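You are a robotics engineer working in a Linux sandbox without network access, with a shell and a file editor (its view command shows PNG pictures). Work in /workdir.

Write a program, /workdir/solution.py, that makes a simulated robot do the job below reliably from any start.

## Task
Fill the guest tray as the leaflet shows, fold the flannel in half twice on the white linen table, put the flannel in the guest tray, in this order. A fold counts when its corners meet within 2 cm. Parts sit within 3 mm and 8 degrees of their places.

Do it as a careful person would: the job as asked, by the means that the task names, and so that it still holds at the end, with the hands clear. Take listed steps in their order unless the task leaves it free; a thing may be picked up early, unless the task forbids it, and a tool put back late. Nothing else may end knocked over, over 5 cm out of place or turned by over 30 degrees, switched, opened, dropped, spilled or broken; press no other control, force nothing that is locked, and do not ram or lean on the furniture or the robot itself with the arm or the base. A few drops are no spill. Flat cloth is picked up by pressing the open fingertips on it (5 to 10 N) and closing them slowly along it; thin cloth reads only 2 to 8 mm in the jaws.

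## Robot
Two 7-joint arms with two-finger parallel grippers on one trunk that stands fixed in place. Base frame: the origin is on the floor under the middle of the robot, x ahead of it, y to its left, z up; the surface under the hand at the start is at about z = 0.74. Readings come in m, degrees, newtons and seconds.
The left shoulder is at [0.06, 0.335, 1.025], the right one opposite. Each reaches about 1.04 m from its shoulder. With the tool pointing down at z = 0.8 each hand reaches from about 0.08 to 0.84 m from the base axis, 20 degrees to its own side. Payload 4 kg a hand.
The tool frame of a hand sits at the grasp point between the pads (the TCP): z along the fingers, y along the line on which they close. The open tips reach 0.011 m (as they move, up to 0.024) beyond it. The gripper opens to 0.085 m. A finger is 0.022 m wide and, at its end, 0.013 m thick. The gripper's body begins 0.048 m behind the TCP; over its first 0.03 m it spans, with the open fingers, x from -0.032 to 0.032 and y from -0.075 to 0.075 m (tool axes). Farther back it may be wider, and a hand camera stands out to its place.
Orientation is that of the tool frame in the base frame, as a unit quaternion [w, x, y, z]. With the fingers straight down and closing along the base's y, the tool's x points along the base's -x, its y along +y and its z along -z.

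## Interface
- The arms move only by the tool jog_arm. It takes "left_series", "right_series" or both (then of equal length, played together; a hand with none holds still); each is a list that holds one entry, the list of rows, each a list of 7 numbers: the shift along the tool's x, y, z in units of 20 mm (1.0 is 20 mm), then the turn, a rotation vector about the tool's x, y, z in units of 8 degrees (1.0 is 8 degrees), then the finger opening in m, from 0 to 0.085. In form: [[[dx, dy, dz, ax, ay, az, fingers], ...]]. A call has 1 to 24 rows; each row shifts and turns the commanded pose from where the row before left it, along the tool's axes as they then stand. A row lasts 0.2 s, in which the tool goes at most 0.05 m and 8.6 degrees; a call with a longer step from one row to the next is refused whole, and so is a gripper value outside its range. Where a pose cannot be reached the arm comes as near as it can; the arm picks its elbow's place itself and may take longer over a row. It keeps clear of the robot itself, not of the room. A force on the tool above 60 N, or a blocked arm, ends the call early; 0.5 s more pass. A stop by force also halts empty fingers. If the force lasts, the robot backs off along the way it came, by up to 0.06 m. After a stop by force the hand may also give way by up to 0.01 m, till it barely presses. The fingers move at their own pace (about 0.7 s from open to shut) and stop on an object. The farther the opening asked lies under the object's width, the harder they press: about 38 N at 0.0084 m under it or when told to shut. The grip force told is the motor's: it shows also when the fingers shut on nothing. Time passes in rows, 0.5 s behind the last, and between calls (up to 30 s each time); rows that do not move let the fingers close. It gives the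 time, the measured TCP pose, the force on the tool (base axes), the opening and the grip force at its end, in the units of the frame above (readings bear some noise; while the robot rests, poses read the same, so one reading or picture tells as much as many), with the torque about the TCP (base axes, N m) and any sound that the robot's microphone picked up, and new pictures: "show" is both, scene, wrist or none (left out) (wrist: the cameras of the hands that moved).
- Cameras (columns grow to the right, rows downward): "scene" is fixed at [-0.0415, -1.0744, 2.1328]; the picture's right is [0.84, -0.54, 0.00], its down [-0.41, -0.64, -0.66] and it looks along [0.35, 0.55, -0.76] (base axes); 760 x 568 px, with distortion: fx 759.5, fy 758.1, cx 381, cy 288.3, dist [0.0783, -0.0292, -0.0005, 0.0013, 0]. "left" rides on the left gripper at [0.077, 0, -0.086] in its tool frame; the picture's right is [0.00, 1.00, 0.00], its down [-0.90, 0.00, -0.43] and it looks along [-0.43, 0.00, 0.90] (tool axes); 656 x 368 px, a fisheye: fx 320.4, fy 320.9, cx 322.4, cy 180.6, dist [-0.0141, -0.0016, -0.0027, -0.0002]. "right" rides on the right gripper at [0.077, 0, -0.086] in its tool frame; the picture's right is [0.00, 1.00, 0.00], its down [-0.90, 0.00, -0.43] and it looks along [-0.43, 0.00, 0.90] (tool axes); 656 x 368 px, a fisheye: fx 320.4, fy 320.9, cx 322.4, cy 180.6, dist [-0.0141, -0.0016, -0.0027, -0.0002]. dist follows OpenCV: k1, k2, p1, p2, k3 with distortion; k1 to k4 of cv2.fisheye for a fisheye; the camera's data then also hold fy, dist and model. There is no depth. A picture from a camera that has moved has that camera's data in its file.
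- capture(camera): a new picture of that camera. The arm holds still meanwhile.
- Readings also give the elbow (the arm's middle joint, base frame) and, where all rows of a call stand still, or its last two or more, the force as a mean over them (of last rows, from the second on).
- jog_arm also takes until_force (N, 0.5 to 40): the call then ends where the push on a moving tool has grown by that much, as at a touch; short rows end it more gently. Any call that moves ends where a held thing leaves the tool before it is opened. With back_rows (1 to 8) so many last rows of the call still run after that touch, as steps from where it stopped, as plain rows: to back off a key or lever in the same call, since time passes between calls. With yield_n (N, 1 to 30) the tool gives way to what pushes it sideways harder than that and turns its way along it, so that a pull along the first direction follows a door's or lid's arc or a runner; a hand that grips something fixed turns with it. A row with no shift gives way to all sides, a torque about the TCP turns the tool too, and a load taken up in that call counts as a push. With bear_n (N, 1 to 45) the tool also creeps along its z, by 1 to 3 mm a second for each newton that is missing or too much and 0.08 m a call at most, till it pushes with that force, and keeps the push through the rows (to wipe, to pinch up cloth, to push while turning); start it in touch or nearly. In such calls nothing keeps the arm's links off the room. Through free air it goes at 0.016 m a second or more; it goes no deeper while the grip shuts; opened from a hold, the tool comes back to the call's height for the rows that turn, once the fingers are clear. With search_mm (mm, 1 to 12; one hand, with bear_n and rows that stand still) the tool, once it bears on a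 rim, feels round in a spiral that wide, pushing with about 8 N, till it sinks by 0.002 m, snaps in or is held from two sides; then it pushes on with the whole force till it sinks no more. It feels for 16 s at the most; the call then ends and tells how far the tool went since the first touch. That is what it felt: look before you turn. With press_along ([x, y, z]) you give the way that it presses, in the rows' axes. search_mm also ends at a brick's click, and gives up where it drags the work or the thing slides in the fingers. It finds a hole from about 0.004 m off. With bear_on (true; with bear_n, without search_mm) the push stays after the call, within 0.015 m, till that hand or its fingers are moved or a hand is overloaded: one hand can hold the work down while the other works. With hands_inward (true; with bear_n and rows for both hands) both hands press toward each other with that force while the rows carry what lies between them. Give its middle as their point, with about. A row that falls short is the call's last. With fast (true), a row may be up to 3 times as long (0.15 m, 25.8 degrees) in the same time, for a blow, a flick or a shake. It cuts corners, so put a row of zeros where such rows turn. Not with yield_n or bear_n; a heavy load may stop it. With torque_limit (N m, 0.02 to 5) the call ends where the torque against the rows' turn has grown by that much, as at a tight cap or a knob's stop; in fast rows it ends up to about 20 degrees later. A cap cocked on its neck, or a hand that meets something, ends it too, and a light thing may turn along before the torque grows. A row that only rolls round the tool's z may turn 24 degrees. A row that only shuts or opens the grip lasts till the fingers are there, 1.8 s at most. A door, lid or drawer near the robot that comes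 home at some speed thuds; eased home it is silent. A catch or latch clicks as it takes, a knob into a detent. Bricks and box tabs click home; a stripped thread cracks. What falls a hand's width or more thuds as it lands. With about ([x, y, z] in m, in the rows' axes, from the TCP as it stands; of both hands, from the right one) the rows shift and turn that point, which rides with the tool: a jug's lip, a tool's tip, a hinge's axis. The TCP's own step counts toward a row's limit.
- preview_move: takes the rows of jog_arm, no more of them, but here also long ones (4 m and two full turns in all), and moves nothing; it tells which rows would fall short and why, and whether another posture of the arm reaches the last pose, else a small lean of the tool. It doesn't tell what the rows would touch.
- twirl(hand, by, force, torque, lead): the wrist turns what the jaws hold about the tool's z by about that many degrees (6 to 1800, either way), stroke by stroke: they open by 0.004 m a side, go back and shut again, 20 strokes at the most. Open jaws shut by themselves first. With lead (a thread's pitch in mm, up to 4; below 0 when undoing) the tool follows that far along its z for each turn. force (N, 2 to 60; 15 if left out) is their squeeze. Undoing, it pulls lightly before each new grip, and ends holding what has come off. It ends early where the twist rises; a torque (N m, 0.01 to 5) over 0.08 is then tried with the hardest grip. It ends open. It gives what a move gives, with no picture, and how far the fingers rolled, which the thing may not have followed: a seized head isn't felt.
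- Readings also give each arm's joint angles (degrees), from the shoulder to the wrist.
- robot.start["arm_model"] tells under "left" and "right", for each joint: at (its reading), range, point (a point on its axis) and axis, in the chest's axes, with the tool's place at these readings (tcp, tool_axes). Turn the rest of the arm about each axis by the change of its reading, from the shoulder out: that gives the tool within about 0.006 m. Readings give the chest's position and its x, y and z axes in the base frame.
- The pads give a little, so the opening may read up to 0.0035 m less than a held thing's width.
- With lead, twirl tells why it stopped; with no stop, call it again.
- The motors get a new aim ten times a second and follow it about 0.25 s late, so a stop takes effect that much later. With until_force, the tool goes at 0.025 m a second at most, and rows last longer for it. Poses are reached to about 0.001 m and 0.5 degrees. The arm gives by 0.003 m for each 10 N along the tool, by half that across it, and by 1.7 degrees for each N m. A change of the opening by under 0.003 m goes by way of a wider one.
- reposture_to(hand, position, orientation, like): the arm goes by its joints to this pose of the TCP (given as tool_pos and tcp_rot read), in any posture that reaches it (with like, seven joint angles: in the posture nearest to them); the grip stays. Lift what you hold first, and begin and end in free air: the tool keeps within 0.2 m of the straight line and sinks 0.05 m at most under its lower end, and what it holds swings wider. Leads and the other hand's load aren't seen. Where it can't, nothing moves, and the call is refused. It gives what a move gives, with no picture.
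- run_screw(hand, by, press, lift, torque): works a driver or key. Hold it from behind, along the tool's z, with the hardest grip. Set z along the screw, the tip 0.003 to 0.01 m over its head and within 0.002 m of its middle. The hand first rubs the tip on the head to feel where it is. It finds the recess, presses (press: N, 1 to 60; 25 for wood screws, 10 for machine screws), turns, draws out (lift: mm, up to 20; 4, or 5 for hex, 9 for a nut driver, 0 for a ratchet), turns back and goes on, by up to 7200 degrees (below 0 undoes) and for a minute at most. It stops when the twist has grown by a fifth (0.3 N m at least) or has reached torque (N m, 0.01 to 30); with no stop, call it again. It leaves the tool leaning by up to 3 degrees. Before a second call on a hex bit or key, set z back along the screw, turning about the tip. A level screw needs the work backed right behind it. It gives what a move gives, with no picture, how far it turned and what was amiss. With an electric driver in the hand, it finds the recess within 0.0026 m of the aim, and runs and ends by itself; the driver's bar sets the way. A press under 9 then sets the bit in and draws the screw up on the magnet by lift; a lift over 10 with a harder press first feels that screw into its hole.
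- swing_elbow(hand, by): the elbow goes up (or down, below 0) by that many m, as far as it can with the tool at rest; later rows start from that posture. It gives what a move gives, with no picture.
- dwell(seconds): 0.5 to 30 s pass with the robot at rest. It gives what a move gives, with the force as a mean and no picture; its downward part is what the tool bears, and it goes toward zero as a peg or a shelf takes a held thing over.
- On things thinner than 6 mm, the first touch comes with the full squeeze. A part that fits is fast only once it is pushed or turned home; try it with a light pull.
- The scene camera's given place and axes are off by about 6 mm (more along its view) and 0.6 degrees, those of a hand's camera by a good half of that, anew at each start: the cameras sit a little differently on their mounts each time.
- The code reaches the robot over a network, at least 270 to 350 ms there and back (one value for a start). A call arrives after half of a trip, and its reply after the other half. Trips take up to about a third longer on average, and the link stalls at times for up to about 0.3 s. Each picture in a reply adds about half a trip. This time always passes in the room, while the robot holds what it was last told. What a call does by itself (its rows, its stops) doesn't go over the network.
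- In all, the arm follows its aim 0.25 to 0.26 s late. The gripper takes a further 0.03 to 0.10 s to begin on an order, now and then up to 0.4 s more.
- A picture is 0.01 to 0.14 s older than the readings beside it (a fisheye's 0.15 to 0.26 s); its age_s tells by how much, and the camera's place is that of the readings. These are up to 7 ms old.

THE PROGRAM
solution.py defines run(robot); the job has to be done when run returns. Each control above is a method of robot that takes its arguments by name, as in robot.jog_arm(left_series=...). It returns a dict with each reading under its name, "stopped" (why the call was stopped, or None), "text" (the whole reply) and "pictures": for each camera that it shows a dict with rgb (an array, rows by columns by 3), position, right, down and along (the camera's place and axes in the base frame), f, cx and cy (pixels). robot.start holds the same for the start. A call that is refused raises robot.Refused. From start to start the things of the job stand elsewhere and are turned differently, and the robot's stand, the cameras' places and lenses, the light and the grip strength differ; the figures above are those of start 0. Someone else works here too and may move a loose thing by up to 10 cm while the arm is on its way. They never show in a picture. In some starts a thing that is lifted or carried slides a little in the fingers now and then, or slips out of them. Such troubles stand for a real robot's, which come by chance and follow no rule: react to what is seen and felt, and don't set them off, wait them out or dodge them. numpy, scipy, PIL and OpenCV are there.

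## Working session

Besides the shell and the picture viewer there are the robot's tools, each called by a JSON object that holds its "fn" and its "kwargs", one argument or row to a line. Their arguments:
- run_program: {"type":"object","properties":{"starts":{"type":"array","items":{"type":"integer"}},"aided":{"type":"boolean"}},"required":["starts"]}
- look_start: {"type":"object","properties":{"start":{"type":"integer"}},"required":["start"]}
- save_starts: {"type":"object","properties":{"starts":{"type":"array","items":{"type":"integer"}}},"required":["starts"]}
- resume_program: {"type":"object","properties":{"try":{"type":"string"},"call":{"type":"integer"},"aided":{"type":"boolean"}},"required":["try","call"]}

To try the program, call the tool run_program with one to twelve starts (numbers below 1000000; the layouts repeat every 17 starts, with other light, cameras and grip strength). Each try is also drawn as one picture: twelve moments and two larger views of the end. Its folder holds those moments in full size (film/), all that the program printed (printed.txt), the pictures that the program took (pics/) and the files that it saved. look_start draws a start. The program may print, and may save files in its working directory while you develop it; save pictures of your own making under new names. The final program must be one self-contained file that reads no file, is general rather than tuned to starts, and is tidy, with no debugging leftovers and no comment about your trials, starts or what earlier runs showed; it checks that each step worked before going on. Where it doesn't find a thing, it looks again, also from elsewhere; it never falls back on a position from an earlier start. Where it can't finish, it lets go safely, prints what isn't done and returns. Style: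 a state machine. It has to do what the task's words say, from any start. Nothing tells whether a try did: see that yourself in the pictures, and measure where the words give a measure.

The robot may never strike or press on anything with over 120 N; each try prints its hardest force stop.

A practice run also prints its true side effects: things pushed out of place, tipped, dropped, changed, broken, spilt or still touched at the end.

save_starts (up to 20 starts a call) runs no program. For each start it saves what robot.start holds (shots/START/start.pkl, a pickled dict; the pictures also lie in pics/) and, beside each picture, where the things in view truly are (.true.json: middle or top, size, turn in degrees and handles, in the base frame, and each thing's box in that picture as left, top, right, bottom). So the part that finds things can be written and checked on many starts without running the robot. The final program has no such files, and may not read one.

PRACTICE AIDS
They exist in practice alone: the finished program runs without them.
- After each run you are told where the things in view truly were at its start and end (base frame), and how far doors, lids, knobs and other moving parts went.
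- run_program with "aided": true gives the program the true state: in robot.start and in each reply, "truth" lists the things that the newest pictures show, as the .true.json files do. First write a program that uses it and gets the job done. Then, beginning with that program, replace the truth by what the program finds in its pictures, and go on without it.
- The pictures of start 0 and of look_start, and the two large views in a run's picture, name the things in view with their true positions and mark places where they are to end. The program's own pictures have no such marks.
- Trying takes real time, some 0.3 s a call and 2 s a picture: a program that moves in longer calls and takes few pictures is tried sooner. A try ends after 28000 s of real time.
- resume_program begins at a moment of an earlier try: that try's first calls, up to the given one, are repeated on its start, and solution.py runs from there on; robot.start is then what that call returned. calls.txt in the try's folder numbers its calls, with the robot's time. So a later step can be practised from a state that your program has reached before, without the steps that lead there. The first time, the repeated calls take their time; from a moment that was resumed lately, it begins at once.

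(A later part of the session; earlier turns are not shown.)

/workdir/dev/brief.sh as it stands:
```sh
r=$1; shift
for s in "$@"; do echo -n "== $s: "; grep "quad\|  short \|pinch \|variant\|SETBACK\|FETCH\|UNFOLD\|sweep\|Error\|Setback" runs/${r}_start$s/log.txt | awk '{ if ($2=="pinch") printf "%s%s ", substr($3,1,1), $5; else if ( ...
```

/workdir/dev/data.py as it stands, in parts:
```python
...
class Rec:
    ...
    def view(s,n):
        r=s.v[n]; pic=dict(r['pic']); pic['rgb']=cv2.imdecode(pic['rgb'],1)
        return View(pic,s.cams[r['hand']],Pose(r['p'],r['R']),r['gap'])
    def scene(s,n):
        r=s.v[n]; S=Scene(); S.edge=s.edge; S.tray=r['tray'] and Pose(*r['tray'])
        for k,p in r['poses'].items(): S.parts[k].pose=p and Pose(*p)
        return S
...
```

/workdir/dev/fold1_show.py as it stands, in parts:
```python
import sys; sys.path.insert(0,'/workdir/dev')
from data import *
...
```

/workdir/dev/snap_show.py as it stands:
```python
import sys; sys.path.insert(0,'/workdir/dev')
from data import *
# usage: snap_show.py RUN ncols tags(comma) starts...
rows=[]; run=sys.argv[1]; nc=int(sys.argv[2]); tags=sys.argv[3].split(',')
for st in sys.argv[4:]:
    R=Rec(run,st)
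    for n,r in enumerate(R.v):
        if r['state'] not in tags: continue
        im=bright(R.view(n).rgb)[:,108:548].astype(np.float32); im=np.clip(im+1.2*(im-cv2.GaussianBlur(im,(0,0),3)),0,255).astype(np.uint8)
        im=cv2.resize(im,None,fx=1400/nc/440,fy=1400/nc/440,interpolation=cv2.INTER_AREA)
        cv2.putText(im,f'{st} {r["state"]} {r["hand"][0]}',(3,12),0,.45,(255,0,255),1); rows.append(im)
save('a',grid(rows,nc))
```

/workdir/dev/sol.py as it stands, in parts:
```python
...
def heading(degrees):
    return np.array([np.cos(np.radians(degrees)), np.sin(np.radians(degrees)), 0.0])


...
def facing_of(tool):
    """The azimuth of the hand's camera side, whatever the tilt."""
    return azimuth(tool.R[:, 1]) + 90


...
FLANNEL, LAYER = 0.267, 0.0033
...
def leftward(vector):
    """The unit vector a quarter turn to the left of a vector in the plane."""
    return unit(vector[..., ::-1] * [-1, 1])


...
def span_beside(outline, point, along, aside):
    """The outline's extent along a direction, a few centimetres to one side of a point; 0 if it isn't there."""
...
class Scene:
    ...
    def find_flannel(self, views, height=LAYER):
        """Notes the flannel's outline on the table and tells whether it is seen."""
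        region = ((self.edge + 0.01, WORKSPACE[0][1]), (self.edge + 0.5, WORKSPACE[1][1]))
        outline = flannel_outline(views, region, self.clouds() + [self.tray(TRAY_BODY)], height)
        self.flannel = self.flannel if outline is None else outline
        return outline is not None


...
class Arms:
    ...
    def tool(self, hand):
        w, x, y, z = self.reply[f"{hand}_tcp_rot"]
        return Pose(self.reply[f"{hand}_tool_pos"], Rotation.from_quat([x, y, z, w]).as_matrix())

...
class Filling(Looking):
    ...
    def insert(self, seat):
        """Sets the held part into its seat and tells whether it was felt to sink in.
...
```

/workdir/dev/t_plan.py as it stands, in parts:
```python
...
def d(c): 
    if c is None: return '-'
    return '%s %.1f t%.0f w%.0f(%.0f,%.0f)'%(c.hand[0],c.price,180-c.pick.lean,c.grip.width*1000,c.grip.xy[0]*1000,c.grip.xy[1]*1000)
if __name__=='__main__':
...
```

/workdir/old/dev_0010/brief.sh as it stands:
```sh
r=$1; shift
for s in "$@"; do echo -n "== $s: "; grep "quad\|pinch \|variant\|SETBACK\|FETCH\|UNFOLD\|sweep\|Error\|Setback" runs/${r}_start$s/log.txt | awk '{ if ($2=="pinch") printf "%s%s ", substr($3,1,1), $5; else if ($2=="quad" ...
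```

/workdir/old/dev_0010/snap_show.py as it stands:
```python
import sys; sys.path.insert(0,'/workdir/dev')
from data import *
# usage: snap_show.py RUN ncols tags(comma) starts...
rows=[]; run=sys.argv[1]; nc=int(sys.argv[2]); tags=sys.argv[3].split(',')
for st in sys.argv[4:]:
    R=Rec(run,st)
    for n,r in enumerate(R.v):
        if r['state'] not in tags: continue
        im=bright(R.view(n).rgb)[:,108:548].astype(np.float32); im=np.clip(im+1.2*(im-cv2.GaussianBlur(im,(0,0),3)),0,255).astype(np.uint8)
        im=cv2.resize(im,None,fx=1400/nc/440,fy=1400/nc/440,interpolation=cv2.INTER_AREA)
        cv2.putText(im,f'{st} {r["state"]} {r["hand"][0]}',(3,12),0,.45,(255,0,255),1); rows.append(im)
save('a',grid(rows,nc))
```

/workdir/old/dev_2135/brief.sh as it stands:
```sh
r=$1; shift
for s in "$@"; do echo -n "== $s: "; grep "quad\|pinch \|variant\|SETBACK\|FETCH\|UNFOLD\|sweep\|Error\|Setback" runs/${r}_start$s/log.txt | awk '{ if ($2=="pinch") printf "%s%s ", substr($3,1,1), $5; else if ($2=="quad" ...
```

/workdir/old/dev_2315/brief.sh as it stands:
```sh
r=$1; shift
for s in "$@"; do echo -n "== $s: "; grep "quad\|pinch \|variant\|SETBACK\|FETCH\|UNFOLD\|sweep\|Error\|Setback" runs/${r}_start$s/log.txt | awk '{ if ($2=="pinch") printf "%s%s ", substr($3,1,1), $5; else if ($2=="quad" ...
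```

{"fn": "run_program", "kwargs": {
  "starts": [119,123,124,127,129,130,131,133,136,140,141,144],
  "aided": true
}}

```text
start 119: the program ran to its end; ended at 295 s after 84 calls; force stops 0; side effects: none; picture: runs/057_start119/film.png
truly, at the start (base frame, m): guest tray middle [0.603, -0.04, 0.754], turned -72.0 degrees; guest soap dish middle [0.427, -0.256, 0.753], turned -95.0 degrees; guest soap middle [0.385, -0.364, 0.751], turned -47.0 degrees; rinsing tumbler middle [0.707, -0.283, 0.783], turned -47.0 degrees; cotton pad jar middle [0.825, -0.258, 0.763], turned 97.0 degrees; jar lid middle [0.529, -0.511, 0.755], turned -13.0 degrees; small shampoo bottle middle [0.563, -0.402, 0.78], turned -155.0 degrees; small conditioner bottle middle [0.698, -0.464, 0.78], turned 71.0 degrees; small lotion bottle middle [0.456, -0.4, 0.78], turned 4.0 degrees; flannel middle [0.632, 0.219, 0.758]; white linen table top [0.685, 0.05, 0.74], turned 90.0 degrees; guest tray top [0.527, -0.066, 0.746], turned -72.0 degrees
truly, at the end (base frame, m): guest tray middle [0.603, -0.04, 0.754], turned -71.0 degrees; guest soap dish middle [0.427, -0.256, 0.753], turned -95.0 degrees; guest soap middle [0.385, -0.364, 0.751], turned -47.0 degrees; rinsing tumbler middle [0.707, -0.283, 0.783], turned -47.0 degrees; cotton pad jar middle [0.825, -0.258, 0.763], turned 97.0 degrees; jar lid middle [0.529, -0.511, 0.755], turned -13.0 degrees; small shampoo bottle middle [0.563, -0.402, 0.78], turned -155.0 degrees; small conditioner bottle middle [0.698, -0.464, 0.78], turned 71.0 degrees; small lotion bottle middle [0.456, -0.4, 0.78], turned 4.0 degrees; flannel middle [0.527, -0.079, 0.759]; white linen table top [0.685, 0.05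, 0.74], turned 90.0 degrees; guest tray top [0.527, -0.066, 0.746], turned -71.0 degrees

start 123: the program ran to its end; ended at 292 s after 84 calls; force stops 0; side effects: none; picture: runs/057_start123/film.png
truly, at the start (base frame, m): guest tray middle [0.714, -0.116, 0.754], turned -78.0 degrees; guest soap dish middle [0.639, -0.347, 0.753], turned -90.0 degrees; guest soap middle [0.591, -0.478, 0.751], turned 9.0 degrees; rinsing tumbler middle [0.775, -0.465, 0.783], turned 20.0 degrees; cotton pad jar middle [0.553, -0.359, 0.763], turned 18.0 degrees; jar lid middle [0.789, -0.34, 0.755], turned -149.0 degrees; small shampoo bottle middle [0.48, -0.494, 0.78], turned 140.0 degrees; small conditioner bottle middle [0.686, -0.477, 0.78], turned 81.0 degrees; small lotion bottle middle [0.619, -0.568, 0.78], turned 48.0 degrees; flannel middle [0.611, 0.118, 0.755]; white linen table top [0.785, -0.05, 0.74], turned 90.0 degrees; guest tray top [0.635, -0.133, 0.746], turned -78.0 degrees
truly, at the end (base frame, m): guest tray middle [0.714, -0.116, 0.754], turned -78.0 degrees; guest soap dish middle [0.639, -0.347, 0.753], turned -90.0 degrees; guest soap middle [0.591, -0.478, 0.751], turned 9.0 degrees; rinsing tumbler middle [0.775, -0.465, 0.783], turned 20.0 degrees; cotton pad jar middle [0.553, -0.359, 0.763], turned 18.0 degrees; jar lid middle [0.789, -0.34, 0.755], turned -149.0 degrees; small shampoo bottle middle [0.48, -0.494, 0.78], turned 140.0 degrees; small conditioner bottle middle [0.686, -0.477, 0.78], turned 81.0 degrees; small lotion bottle middle [0.619, -0.568, 0.78], turned 48.0 degrees; flannel middle [0.637, -0.144, 0.759]; white linen table top [0.785, -0.05, 0.74], turned 90.0 degrees; guest tray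 top [0.635, -0.133, 0.746], turned -78.0 degrees

start 124: the program ran to its end; ended at 337 s after 96 calls; force stops 0; side effects: none; picture: runs/057_start124/film.png
truly, at the start (base frame, m): guest tray middle [0.614, -0.087, 0.754], turned 75.0 degrees; guest soap dish middle [0.475, -0.342, 0.753], turned -18.0 degrees; guest soap middle [0.604, -0.548, 0.751], turned -155.0 degrees; rinsing tumbler middle [0.92, -0.328, 0.783], turned -111.0 degrees; cotton pad jar middle [0.573, -0.343, 0.763], turned 11.0 degrees; jar lid middle [0.742, -0.427, 0.755], turned -160.0 degrees; small shampoo bottle middle [0.798, -0.353, 0.78], turned -140.0 degrees; small conditioner bottle middle [0.646, -0.363, 0.78], turned 55.0 degrees; small lotion bottle middle [0.583, -0.422, 0.78], turned 169.0 degrees; flannel middle [0.592, 0.209, 0.755]; white linen table top [0.735, 0.0, 0.74], turned 90.0 degrees; guest tray top [0.692, -0.107, 0.746], turned 75.0 degrees
truly, at the end (base frame, m): guest tray middle [0.614, -0.087, 0.754], turned 75.0 degrees; guest soap dish middle [0.475, -0.342, 0.753], turned -18.0 degrees; guest soap middle [0.604, -0.548, 0.751], turned -155.0 degrees; rinsing tumbler middle [0.92, -0.328, 0.783], turned -111.0 degrees; cotton pad jar middle [0.573, -0.343, 0.763], turned 11.0 degrees; jar lid middle [0.742, -0.427, 0.755], turned -160.0 degrees; small shampoo bottle middle [0.798, -0.353, 0.78], turned -140.0 degrees; small conditioner bottle middle [0.646, -0.363, 0.78], turned 55.0 degrees; small lotion bottle middle [0.583, -0.422, 0.78], turned 169.0 degrees; flannel middle [0.687, -0.118, 0.76]; white linen table top [0.735, 0.0, 0.74], turned 90.0 degrees; guest tray top [0.692, -0.107, 0.746], turned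 75.0 degrees

start 127: the program ran to its end; ended at 300 s after 89 calls; force stops 0; side effects: none; picture: runs/057_start127/film.png
truly, at the start (base frame, m): guest tray middle [0.605, -0.125, 0.754], turned -72.0 degrees; guest soap dish middle [0.546, -0.337, 0.753], turned -160.0 degrees; guest soap middle [0.424, -0.413, 0.751], turned -66.0 degrees; rinsing tumbler middle [0.533, -0.446, 0.783], turned 99.0 degrees; cotton pad jar middle [0.412, -0.559, 0.763], turned 98.0 degrees; jar lid middle [0.834, -0.325, 0.755], turned -29.0 degrees; small shampoo bottle middle [0.353, -0.473, 0.78], turned 103.0 degrees; small conditioner bottle middle [0.667, -0.425, 0.78], turned 94.0 degrees; small lotion bottle middle [0.4, -0.347, 0.78], turned -89.0 degrees; flannel middle [0.503, 0.083, 0.757]; white linen table top [0.685, -0.05, 0.74], turned 90.0 degrees; guest tray top [0.527, -0.149, 0.746], turned -72.0 degrees
truly, at the end (base frame, m): guest tray middle [0.605, -0.125, 0.754], turned -72.0 degrees; guest soap dish middle [0.546, -0.337, 0.753], turned -160.0 degrees; guest soap middle [0.424, -0.413, 0.751], turned -66.0 degrees; rinsing tumbler middle [0.533, -0.446, 0.783], turned 99.0 degrees; cotton pad jar middle [0.412, -0.559, 0.763], turned 98.0 degrees; jar lid middle [0.834, -0.325, 0.755], turned -29.0 degrees; small shampoo bottle middle [0.353, -0.473, 0.78], turned 103.0 degrees; small conditioner bottle middle [0.667, -0.425, 0.78], turned 94.0 degrees; small lotion bottle middle [0.4, -0.347, 0.78], turned -89.0 degrees; flannel middle [0.534, -0.158, 0.758]; white linen table top [0.685, -0.05, 0.74], turned 90.0 degrees; guest tray top [0.527, -0.149, 0.746], turned -72.0 degrees

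start 129: the program ran to its end; ended at 321 s after 92 calls; force stops 0; side effects: none; picture: runs/057_start129/film.png
truly, at the start (base frame, m): guest tray middle [0.61, -0.04, 0.754], turned -89.0 degrees; guest soap dish middle [0.522, -0.211, 0.753], turned 70.0 degrees; guest soap middle [0.509, -0.37, 0.751], turned -166.0 degrees; rinsing tumbler middle [0.867, -0.32, 0.783], turned -167.0 degrees; cotton pad jar middle [0.567, -0.453, 0.763], turned -130.0 degrees; jar lid middle [0.689, -0.235, 0.755], turned -103.0 degrees; small shampoo bottle middle [0.772, -0.32, 0.78], turned 60.0 degrees; small conditioner bottle middle [0.581, -0.354, 0.78], turned 81.0 degrees; small lotion bottle middle [0.764, -0.406, 0.78], turned -88.0 degrees; flannel middle [0.645, 0.327, 0.756]; white linen table top [0.735, 0.1, 0.74], turned 90.0 degrees; guest tray top [0.529, -0.042, 0.746], turned -89.0 degrees; guest tray leaflet middle [0.942, 0.031, 0.873], turned -99.0 degrees
truly, at the end (base frame, m): guest tray middle [0.61, -0.04, 0.754], turned -89.0 degrees; guest soap dish middle [0.522, -0.211, 0.753], turned 70.0 degrees; guest soap middle [0.509, -0.37, 0.751], turned -166.0 degrees; rinsing tumbler middle [0.867, -0.32, 0.783], turned -167.0 degrees; cotton pad jar middle [0.567, -0.453, 0.763], turned -130.0 degrees; jar lid middle [0.689, -0.235, 0.755], turned -103.0 degrees; small shampoo bottle middle [0.772, -0.32, 0.78], turned 60.0 degrees; small conditioner bottle middle [0.581, -0.354, 0.78], turned 81.0 degrees; small lotion bottle middle [0.764, -0.406, 0.78], turned -88.0 degrees; flannel middle [0.529, -0.054, 0.76]; white linen table top [0.735, 0.1, 0.74], turned 90.0 degrees; guest tray top [0.529, -0.042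, 0.746], turned -89.0 degrees

start 130: the program ran to its end; ended at 219 s after 67 calls; force stops 0; side effects: none; picture: runs/057_start130/film.png
truly, at the start (base frame, m): guest tray middle [0.601, -0.127, 0.754], turned 86.0 degrees; guest soap dish middle [0.484, -0.381, 0.753], turned -88.0 degrees; guest soap middle [0.536, -0.505, 0.751], turned -166.0 degrees; rinsing tumbler middle [0.736, -0.518, 0.783], turned -176.0 degrees; cotton pad jar middle [0.683, -0.379, 0.763], turned -163.0 degrees; jar lid middle [0.63, -0.511, 0.755], turned 3.0 degrees; small shampoo bottle middle [0.426, -0.591, 0.78], turned 120.0 degrees; small conditioner bottle middle [0.564, -0.391, 0.78], turned -174.0 degrees; small lotion bottle middle [0.471, -0.463, 0.78], turned 19.0 degrees; flannel middle [0.568, 0.195, 0.756]; white linen table top [0.735, -0.05, 0.74], turned 90.0 degrees; guest tray top [0.682, -0.133, 0.746], turned 86.0 degrees
truly, at the end (base frame, m): guest tray middle [0.601, -0.127, 0.754], turned 86.0 degrees; guest soap dish middle [0.484, -0.381, 0.753], turned -88.0 degrees; guest soap middle [0.536, -0.505, 0.751], turned -166.0 degrees; rinsing tumbler middle [0.736, -0.518, 0.783], turned -176.0 degrees; cotton pad jar middle [0.683, -0.379, 0.763], turned -163.0 degrees; jar lid middle [0.63, -0.511, 0.755], turned 3.0 degrees; small shampoo bottle middle [0.426, -0.591, 0.78], turned 120.0 degrees; small conditioner bottle middle [0.564, -0.391, 0.78], turned -174.0 degrees; small lotion bottle middle [0.471, -0.463, 0.78], turned 19.0 degrees; flannel middle [0.758, 0.211, 0.753]; white linen table top [0.735, -0.05, 0.74], turned 90.0 degrees; guest tray top [0.682, -0.133, 0.746], turned 86.0 degrees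; guest tray leaflet middle [0.911, -0.112, 0.873], turned -91.0 degrees

start 131: the program ran to its end; ended at 295 s after 83 calls; force stops 0; side effects: none; picture: runs/057_start131/film.png
truly, at the start (base frame, m): guest tray middle [0.568, -0.06, 0.754], turned -103.0 degrees; guest soap dish middle [0.398, -0.266, 0.753], turned -120.0 degrees; guest soap middle [0.602, -0.375, 0.751], turned -165.0 degrees; rinsing tumbler middle [0.758, -0.338, 0.783], turned 121.0 degrees; cotton pad jar middle [0.669, -0.454, 0.763], turned 61.0 degrees; jar lid middle [0.521, -0.305, 0.755], turned 18.0 degrees; small shampoo bottle middle [0.382, -0.377, 0.78], turned 162.0 degrees; small conditioner bottle middle [0.594, -0.232, 0.78], turned -31.0 degrees; small lotion bottle middle [0.631, -0.302, 0.78], turned -95.0 degrees; flannel middle [0.569, 0.277, 0.757]; white linen table top [0.685, 0.05, 0.74], turned 90.0 degrees; guest tray top [0.489, -0.043, 0.746], turned -103.0 degrees; guest tray leaflet middle [0.908, -0.036, 0.873], turned -89.0 degrees
truly, at the end (base frame, m): guest tray middle [0.568, -0.06, 0.754], turned -103.0 degrees; guest soap dish middle [0.398, -0.266, 0.753], turned -120.0 degrees; guest soap middle [0.602, -0.375, 0.751], turned -165.0 degrees; rinsing tumbler middle [0.758, -0.338, 0.783], turned 121.0 degrees; cotton pad jar middle [0.669, -0.454, 0.763], turned 61.0 degrees; jar lid middle [0.521, -0.305, 0.755], turned 18.0 degrees; small shampoo bottle middle [0.382, -0.377, 0.78], turned 162.0 degrees; small conditioner bottle middle [0.594, -0.232, 0.78], turned -31.0 degrees; small lotion bottle middle [0.631, -0.302, 0.78], turned -95.0 degrees; flannel middle [0.491, -0.048, 0.759]; white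 linen table top [0.685, 0.05, 0.74], turned 90.0 degrees; guest tray top [0.489, -0.043, 0.746], turned -103.0 degrees

start 133: the program ran to its end; ended at 289 s after 83 calls; force stops 0; side effects: none; picture: runs/057_start133/film.png
truly, at the start (base frame, m): guest tray middle [0.588, -0.033, 0.754], turned -90.0 degrees; guest soap dish middle [0.39, -0.198, 0.753], turned -8.0 degrees; guest soap middle [0.428, -0.448, 0.751], turned -154.0 degrees; rinsing tumbler middle [0.63, -0.338, 0.783], turned -85.0 degrees; cotton pad jar middle [0.748, -0.402, 0.763], turned 24.0 degrees; jar lid middle [0.48, -0.204, 0.755], turned -6.0 degrees; small shampoo bottle middle [0.627, -0.259, 0.78], turned 81.0 degrees; small conditioner bottle middle [0.528, -0.364, 0.78], turned 97.0 degrees; small lotion bottle middle [0.412, -0.337, 0.78], turned -82.0 degrees; flannel middle [0.63, 0.277, 0.755]; white linen table top [0.685, 0.05, 0.74], turned 90.0 degrees; guest tray top [0.507, -0.034, 0.746], turned -90.0 degrees; guest tray leaflet middle [0.911, 0.155, 0.873], turned -91.0 degrees
truly, at the end (base frame, m): guest tray middle [0.588, -0.033, 0.754], turned -90.0 degrees; guest soap dish middle [0.39, -0.198, 0.753], turned -8.0 degrees; guest soap middle [0.428, -0.448, 0.751], turned -154.0 degrees; rinsing tumbler middle [0.63, -0.338, 0.783], turned -85.0 degrees; cotton pad jar middle [0.748, -0.402, 0.763], turned 24.0 degrees; jar lid middle [0.48, -0.204, 0.755], turned -6.0 degrees; small shampoo bottle middle [0.627, -0.259, 0.78], turned 81.0 degrees; small conditioner bottle middle [0.528, -0.364, 0.78], turned 97.0 degrees; small lotion bottle middle [0.412, -0.337, 0.78], turned -82.0 degrees; flannel middle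 [0.507, -0.052, 0.759]; white linen table top [0.685, 0.05, 0.74], turned 90.0 degrees; guest tray top [0.507, -0.034, 0.746], turned -90.0 degrees

start 136: the program ran to its end; ended at 296 s after 84 calls; force stops 0; side effects: none; picture: runs/057_start136/film.png
truly, at the start (base frame, m): guest tray middle [0.603, -0.04, 0.754], turned -72.0 degrees; guest soap dish middle [0.427, -0.256, 0.753], turned -95.0 degrees; guest soap middle [0.385, -0.364, 0.751], turned -47.0 degrees; rinsing tumbler middle [0.707, -0.283, 0.783], turned -47.0 degrees; cotton pad jar middle [0.825, -0.258, 0.763], turned 97.0 degrees; jar lid middle [0.529, -0.511, 0.755], turned -13.0 degrees; small shampoo bottle middle [0.563, -0.402, 0.78], turned -155.0 degrees; small conditioner bottle middle [0.698, -0.464, 0.78], turned 71.0 degrees; small lotion bottle middle [0.456, -0.4, 0.78], turned 4.0 degrees; flannel middle [0.632, 0.219, 0.758]; white linen table top [0.685, 0.05, 0.74], turned 90.0 degrees; guest tray top [0.527, -0.066, 0.746], turned -72.0 degrees
truly, at the end (base frame, m): guest tray middle [0.603, -0.04, 0.754], turned -71.0 degrees; guest soap dish middle [0.427, -0.256, 0.753], turned -95.0 degrees; guest soap middle [0.385, -0.364, 0.751], turned -47.0 degrees; rinsing tumbler middle [0.707, -0.283, 0.783], turned -47.0 degrees; cotton pad jar middle [0.825, -0.258, 0.763], turned 97.0 degrees; jar lid middle [0.529, -0.511, 0.755], turned -13.0 degrees; small shampoo bottle middle [0.563, -0.402, 0.78], turned -155.0 degrees; small conditioner bottle middle [0.698, -0.464, 0.78], turned 71.0 degrees; small lotion bottle middle [0.456, -0.4, 0.78], turned 4.0 degrees; flannel middle [0.529, -0.08, 0.759]; white linen table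 top [0.685, 0.05, 0.74], turned 90.0 degrees; guest tray top [0.527, -0.066, 0.746], turned -71.0 degrees

start 140: the program ran to its end; ended at 296 s after 85 calls; force stops 0; side effects: none; picture: runs/057_start140/film.png
truly, at the start (base frame, m): guest tray middle [0.714, -0.116, 0.754], turned -78.0 degrees; guest soap dish middle [0.639, -0.347, 0.753], turned -90.0 degrees; guest soap middle [0.591, -0.477, 0.751], turned 9.0 degrees; rinsing tumbler middle [0.775, -0.464, 0.783], turned 20.0 degrees; cotton pad jar middle [0.554, -0.359, 0.763], turned 18.0 degrees; jar lid middle [0.79, -0.34, 0.755], turned -149.0 degrees; small shampoo bottle middle [0.48, -0.493, 0.78], turned 140.0 degrees; small conditioner bottle middle [0.686, -0.477, 0.78], turned 81.0 degrees; small lotion bottle middle [0.619, -0.568, 0.78], turned 48.0 degrees; flannel middle [0.611, 0.119, 0.755]; white linen table top [0.785, -0.05, 0.74], turned 90.0 degrees; guest tray top [0.635, -0.133, 0.746], turned -78.0 degrees
truly, at the end (base frame, m): guest tray middle [0.714, -0.116, 0.754], turned -78.0 degrees; guest soap dish middle [0.639, -0.347, 0.753], turned -90.0 degrees; guest soap middle [0.591, -0.477, 0.751], turned 9.0 degrees; rinsing tumbler middle [0.775, -0.464, 0.783], turned 20.0 degrees; cotton pad jar middle [0.554, -0.359, 0.763], turned 18.0 degrees; jar lid middle [0.79, -0.34, 0.755], turned -149.0 degrees; small shampoo bottle middle [0.48, -0.493, 0.78], turned 140.0 degrees; small conditioner bottle middle [0.686, -0.477, 0.78], turned 81.0 degrees; small lotion bottle middle [0.619, -0.568, 0.78], turned 48.0 degrees; flannel middle [0.637, -0.139, 0.759]; white linen table top [0.785, -0.05, 0.74], turned 90.0 degrees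; guest tray top [0.635, -0.133, 0.746], turned -78.0 degrees

start 141: the program ran to its end; ended at 304 s after 90 calls; force stops 0; side effects: none; picture: runs/057_start141/film.png
truly, at the start (base frame, m): guest tray middle [0.614, -0.087, 0.754], turned 75.0 degrees; guest soap dish middle [0.475, -0.342, 0.753], turned -18.0 degrees; guest soap middle [0.604, -0.548, 0.751], turned -155.0 degrees; rinsing tumbler middle [0.92, -0.328, 0.783], turned -111.0 degrees; cotton pad jar middle [0.573, -0.343, 0.763], turned 11.0 degrees; jar lid middle [0.742, -0.427, 0.755], turned -160.0 degrees; small shampoo bottle middle [0.798, -0.353, 0.78], turned -140.0 degrees; small conditioner bottle middle [0.646, -0.363, 0.78], turned 55.0 degrees; small lotion bottle middle [0.583, -0.422, 0.78], turned 169.0 degrees; flannel middle [0.592, 0.209, 0.755]; white linen table top [0.735, 0.0, 0.74], turned 90.0 degrees; guest tray top [0.692, -0.107, 0.746], turned 75.0 degrees
truly, at the end (base frame, m): guest tray middle [0.614, -0.087, 0.754], turned 75.0 degrees; guest soap dish middle [0.475, -0.342, 0.753], turned -18.0 degrees; guest soap middle [0.604, -0.548, 0.751], turned -155.0 degrees; rinsing tumbler middle [0.92, -0.328, 0.783], turned -111.0 degrees; cotton pad jar middle [0.573, -0.343, 0.763], turned 11.0 degrees; jar lid middle [0.742, -0.427, 0.755], turned -160.0 degrees; small shampoo bottle middle [0.798, -0.353, 0.78], turned -140.0 degrees; small conditioner bottle middle [0.646, -0.363, 0.78], turned 55.0 degrees; small lotion bottle middle [0.583, -0.422, 0.78], turned 169.0 degrees; flannel middle [0.69, -0.122, 0.759]; guest tray top [0.692, -0.107, 0.746], turned 75.0 degrees

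start 144: the program ran to its end; ended at 309 s after 91 calls; force stops 0; side effects: none; picture: runs/057_start144/film.png
truly, at the start (base frame, m): guest tray middle [0.605, -0.124, 0.754], turned -72.0 degrees; guest soap dish middle [0.546, -0.336, 0.753], turned -160.0 degrees; guest soap middle [0.424, -0.413, 0.751], turned -66.0 degrees; rinsing tumbler middle [0.533, -0.446, 0.783], turned 99.0 degrees; cotton pad jar middle [0.413, -0.558, 0.763], turned 98.0 degrees; jar lid middle [0.834, -0.325, 0.755], turned -29.0 degrees; small shampoo bottle middle [0.353, -0.473, 0.78], turned 103.0 degrees; small conditioner bottle middle [0.667, -0.425, 0.78], turned 94.0 degrees; small lotion bottle middle [0.4, -0.347, 0.78], turned -89.0 degrees; flannel middle [0.503, 0.083, 0.757]; white linen table top [0.685, -0.05, 0.74], turned 90.0 degrees; guest tray top [0.528, -0.149, 0.746], turned -72.0 degrees
truly, at the end (base frame, m): guest tray middle [0.605, -0.124, 0.754], turned -72.0 degrees; guest soap dish middle [0.546, -0.336, 0.753], turned -160.0 degrees; guest soap middle [0.424, -0.413, 0.751], turned -66.0 degrees; rinsing tumbler middle [0.533, -0.446, 0.783], turned 99.0 degrees; cotton pad jar middle [0.413, -0.558, 0.763], turned 98.0 degrees; jar lid middle [0.834, -0.325, 0.755], turned -29.0 degrees; small shampoo bottle middle [0.353, -0.473, 0.78], turned 103.0 degrees; small conditioner bottle middle [0.667, -0.425, 0.78], turned 94.0 degrees; small lotion bottle middle [0.4, -0.347, 0.78], turned -89.0 degrees; flannel middle [0.533, -0.152, 0.759]; white linen table top [0.685, -0.05, 0.74], turned 90.0 degrees; guest tray top [0.528, -0.149, 0.746], turned -72.0 degrees
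```

```bash
cd /workdir; S="119 123 124 127 129 130 131 133 136 140 141 144"; sh dev/brief.sh 057 $S; python3 dev/peek_show.py 057 8 table,pat,skim,tray $S
```

```text
== 119: variant P0     | q0(a0.45 r18) r4.4 l7.9 q0(a0.98 r5) l4.9 r4.4 [l-8] [r-2] q1(266 134 263 134 r7) l10.0 [l-0] q2(135 138 151 136 r4) q2(135 138 150 135 r5) l60.7 q2(135 137 150 137 r5) l10.7 q2(137 138 151 141 r5) 
== 123: variant P1     | q0(a0.46 r24) r3.3 l6.8 q0(a0.96 r6) l4.1 r4.3 [l-8] [r-6] q1(264 134 265 131 r6) l9.6 [l-0] q2(134 134 150 139 r5) q2(133 135 153 138 r5) l60.5 q2(134 134 152 137 r4) r14.0 q2(136 134 151 142 r6) 
== 124: variant P0     | q0(a0.43 r17) r4.5 l6.0 q0(a0.92 r29) r4.0 l4.8 q0(a0.97 r10) l3.8 r4.3 [l-11] [r-8] q1(269 138 261 124 r6) l8.8 [l-27] q2(142 136 145 135 r4) q2(141 137 146 136 r3) l60.5 q2(141 137 145 137 r3) l12.1 q2(138 137 146 142 r6) 
== 127: variant P1     | q0(a0.45 r20) r4.4 l3.1 q0(a0.96 r6) l3.9 r4.1 [l-12] [r-11] q1(264 133 263 131 r6) l8.9 [l-7] q2(134 134 147 135 r3) q2(132 135 148 134 r4) l60.6 q2(133 134 149 136 r4) r9.3 q2(137 133 150 142 r5) 
== 129: variant P0     | q0(a0.43 r20) r2.5 l2.9 q0(a0.97 r7) l2.7 r3.9 [l-5] [r-11] q1(265 132 264 129 r4) l8.1 [l-18] q2(133 139 148 132 r5) q2(132 139 149 133 r4) l60.4 q2(134 137 148 135 r3) l10.2 q2(137 137 152 141 r5) 
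== 130: variant P1     | q0(a0.45 r20) r4.0 l6.7 q0(a0.95 r6) l3.9 r3.1 [l-9] [r+10] q1(267 136 255 125 r8) l9.2 [l-16] q2(141 144 143 144 r18) q2(139 144 147 145 r18) 
== 131: variant P1     | q0(a0.44 r24) r5.1 l8.4 q0(a0.96 r6) l3.9 r4.1 [l-12] [r-8] q1(265 135 260 132 r8) l9.2 [l-3] q2(138 137 147 138 r4) q2(137 138 149 138 r4) l59.8 q2(139 136 149 138 r3) l11.3 q2(139 136 147 142 r3) 
== 133: variant P0     | q0(a0.46 r23) r5.3 l3.1 q0(a0.97 r8) l3.8 r4.0 [l-4] [r-12] q1(264 132 264 134 r4) l15.3 [l-9] q2(136 141 147 134 r4) q2(134 141 149 134 r3) l60.2 q2(136 136 146 136 r2) l9.5 q2(139 135 151 144 r8) 
== 136: variant P0     | q0(a0.45 r17) r4.0 l5.2 q0(a0.99 r4) l4.4 r3.7 [l-7] [r-8] q1(263 134 269 134 r7) l8.0 [l-17] q2(135 140 150 135 r5) q2(136 140 150 135 r4) l60.5 q2(136 138 150 135 r5) l12.0 q2(139 138 152 137 r7) 
== 140: variant P0     | q0(a0.46 r22) r4.9 l7.7 q0(a0.97 r6) l4.6 r4.4 [l-16] [r-9] q1(269 135 261 131 r7) l18.0 [l-12] q2(133 140 149 133 r4) q2(132 139 151 133 r5) l60.4 q2(134 138 150 134 r4) r13.0 q2(136 136 150 142 r5) 
== 141: variant P1     | q0(a0.44 r17) r3.3 l8.5 q0(a0.96 r6) l4.4 r4.1 [l-7] [r-5] q1(264 137 262 126 r6) l8.6 [l-4] q2(137 134 153 137 r3) q2(138 137 153 134 r5) l60.5 q2(137 136 152 135 r4) l10.8 q2(138 135 150 140 r4) 
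== 144: variant P1     | q0(a0.45 r22) r6.2 l7.9 q0(a0.95 r10) l4.3 r4.4 [l-13] [r-14] q1(259 131 266 132 r6) l9.0 [l+1] q2(135 136 146 138 r3) q2(132 135 148 139 r3) l59.7 q2(134 135 148 138 r3) r13.7 q2(135 135 148 144 r6) 
```

View /workdir/tmp/a.png

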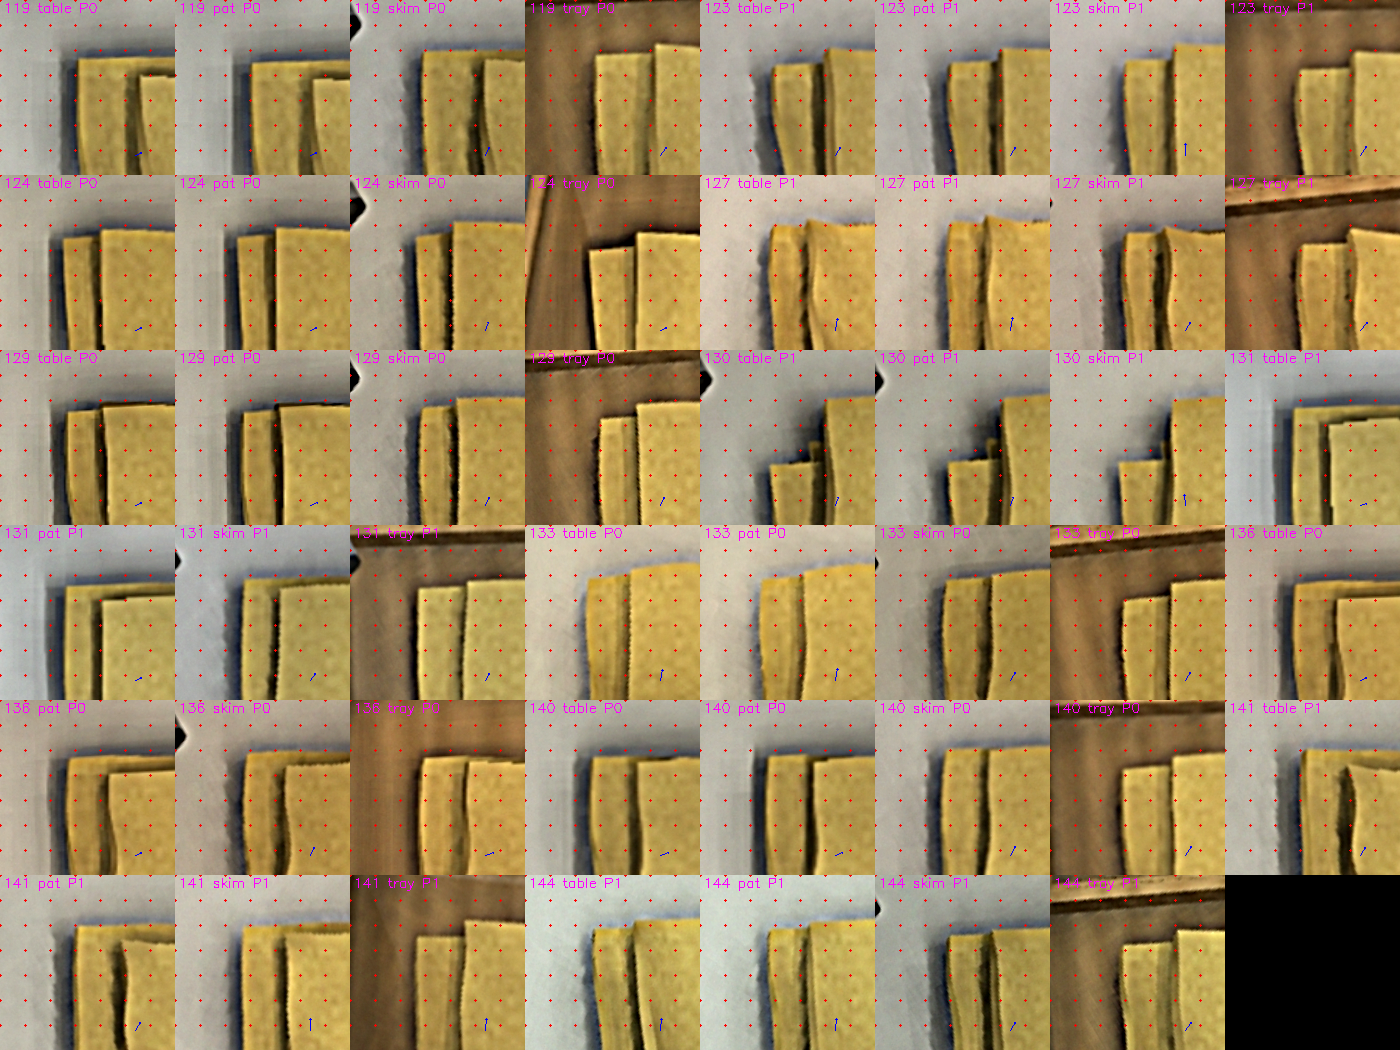

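```bash
cd /workdir; S="119 123 124 127 129 130 131 133 136 140 141 144"; cat > tmp/t71.py <<'E'
import sys; sys.path.insert(0,'/workdir/dev')
from data import *
run=sys.argv[1]
for st in sys.argv[2:]:
    R=Rec(run,st); out=[]
    for n,r in enumerate(R.v):
        if r['state'] in ('down1','down2','again1'):
            S=R.scene(n); v=R.view(n); S.find_flannel([v],2*LAYER); a=heading(facing_of(v.tool))[:2]
            out.append('%s %s %.0f'%(r['state'][0]+r['state'][-1],r['hand'][0],1e3*span_beside(S.flannel,v.tool((0,0,.024))[:2],leftward(a),a))+(' (%.0f,%.0f)'%tuple(np.degrees(np.arcsin(v.tool.R[:2,2]))) if r['state']=='again1' else ''))
    print(st,' | '.join(out))
E
python3 tmp/t71.py 057 $S; python3 dev/fold1_show.py 057 4 $S
```

```text
119 d1 l 129 | d1 r 132 | a1 l 129 (0,-20) | a1 r 131 (4,20) | d2 l 141 | d2 l 141
123 d1 l 129 | d1 r 130 | a1 l 129 (-1,-20) | a1 r 128 (6,20) | d2 l 141 | d2 l 142
124 d1 l 128 | d1 r 130 | a1 l 129 (1,-20) | a1 r 128 (4,20) | d2 l 128 | d2 l 127
127 d1 l 127 | d1 r 127 | a1 l 127 (2,-20) | a1 r 127 (-2,20) | d2 l 138 | d2 l 133
129 d1 l 130 | d1 r 128 | a1 l 130 (-1,-20) | a1 r 127 (1,20) | d2 l 132 | d2 l 130
130 d1 l 128 | d1 r 138 | a1 l 128 (-1,-20) | a1 r 137 (2,20) | d2 l 133 | d2 l 89
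131 d1 l 127 | d1 r 129 | a1 l 127 (-1,-20) | a1 r 127 (0,20) | d2 l 139 | d2 l 137
133 d1 l 131 | d1 r 127 | a1 l 129 (2,-20) | a1 r 127 (-1,20) | d2 l 137 | d2 l 137
136 d1 l 129 | d1 r 129 | a1 l 128 (-1,-20) | a1 r 129 (1,20) | d2 l 132 | d2 l 132
140 d1 l 125 | d1 r 129 | a1 l 127 (2,-20) | a1 r 127 (7,21) | d2 l 135 | d2 l 133
141 d1 l 129 | d1 r 131 | a1 l 128 (-1,-20) | a1 r 130 (5,20) | d2 l 139 | d2 l 128
144 d1 l 126 | d1 r 126 | a1 l 126 (-1,-20) | a1 r 126 (1,20) | d2 l 142 | d2 l 139
```

View /workdir/tmp/a.png

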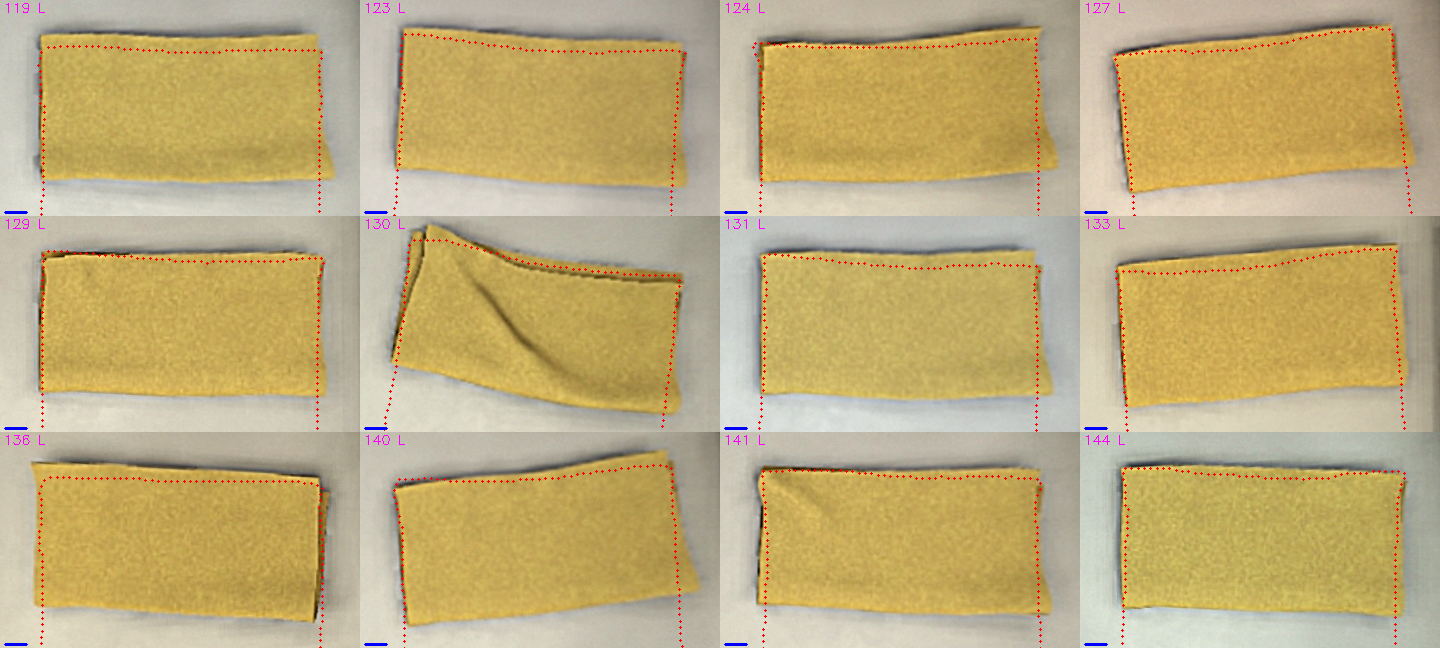

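```bash
cd /workdir; S="119 123 124 127 129 130 131 133 136 140 141 144"; python3 dev/crease_show.py 057 4 $S; cp tmp/a.png tmp/b.png;  python3 dev/snap_show.py 057 6 down2 $S
```

```text
(no output)
```

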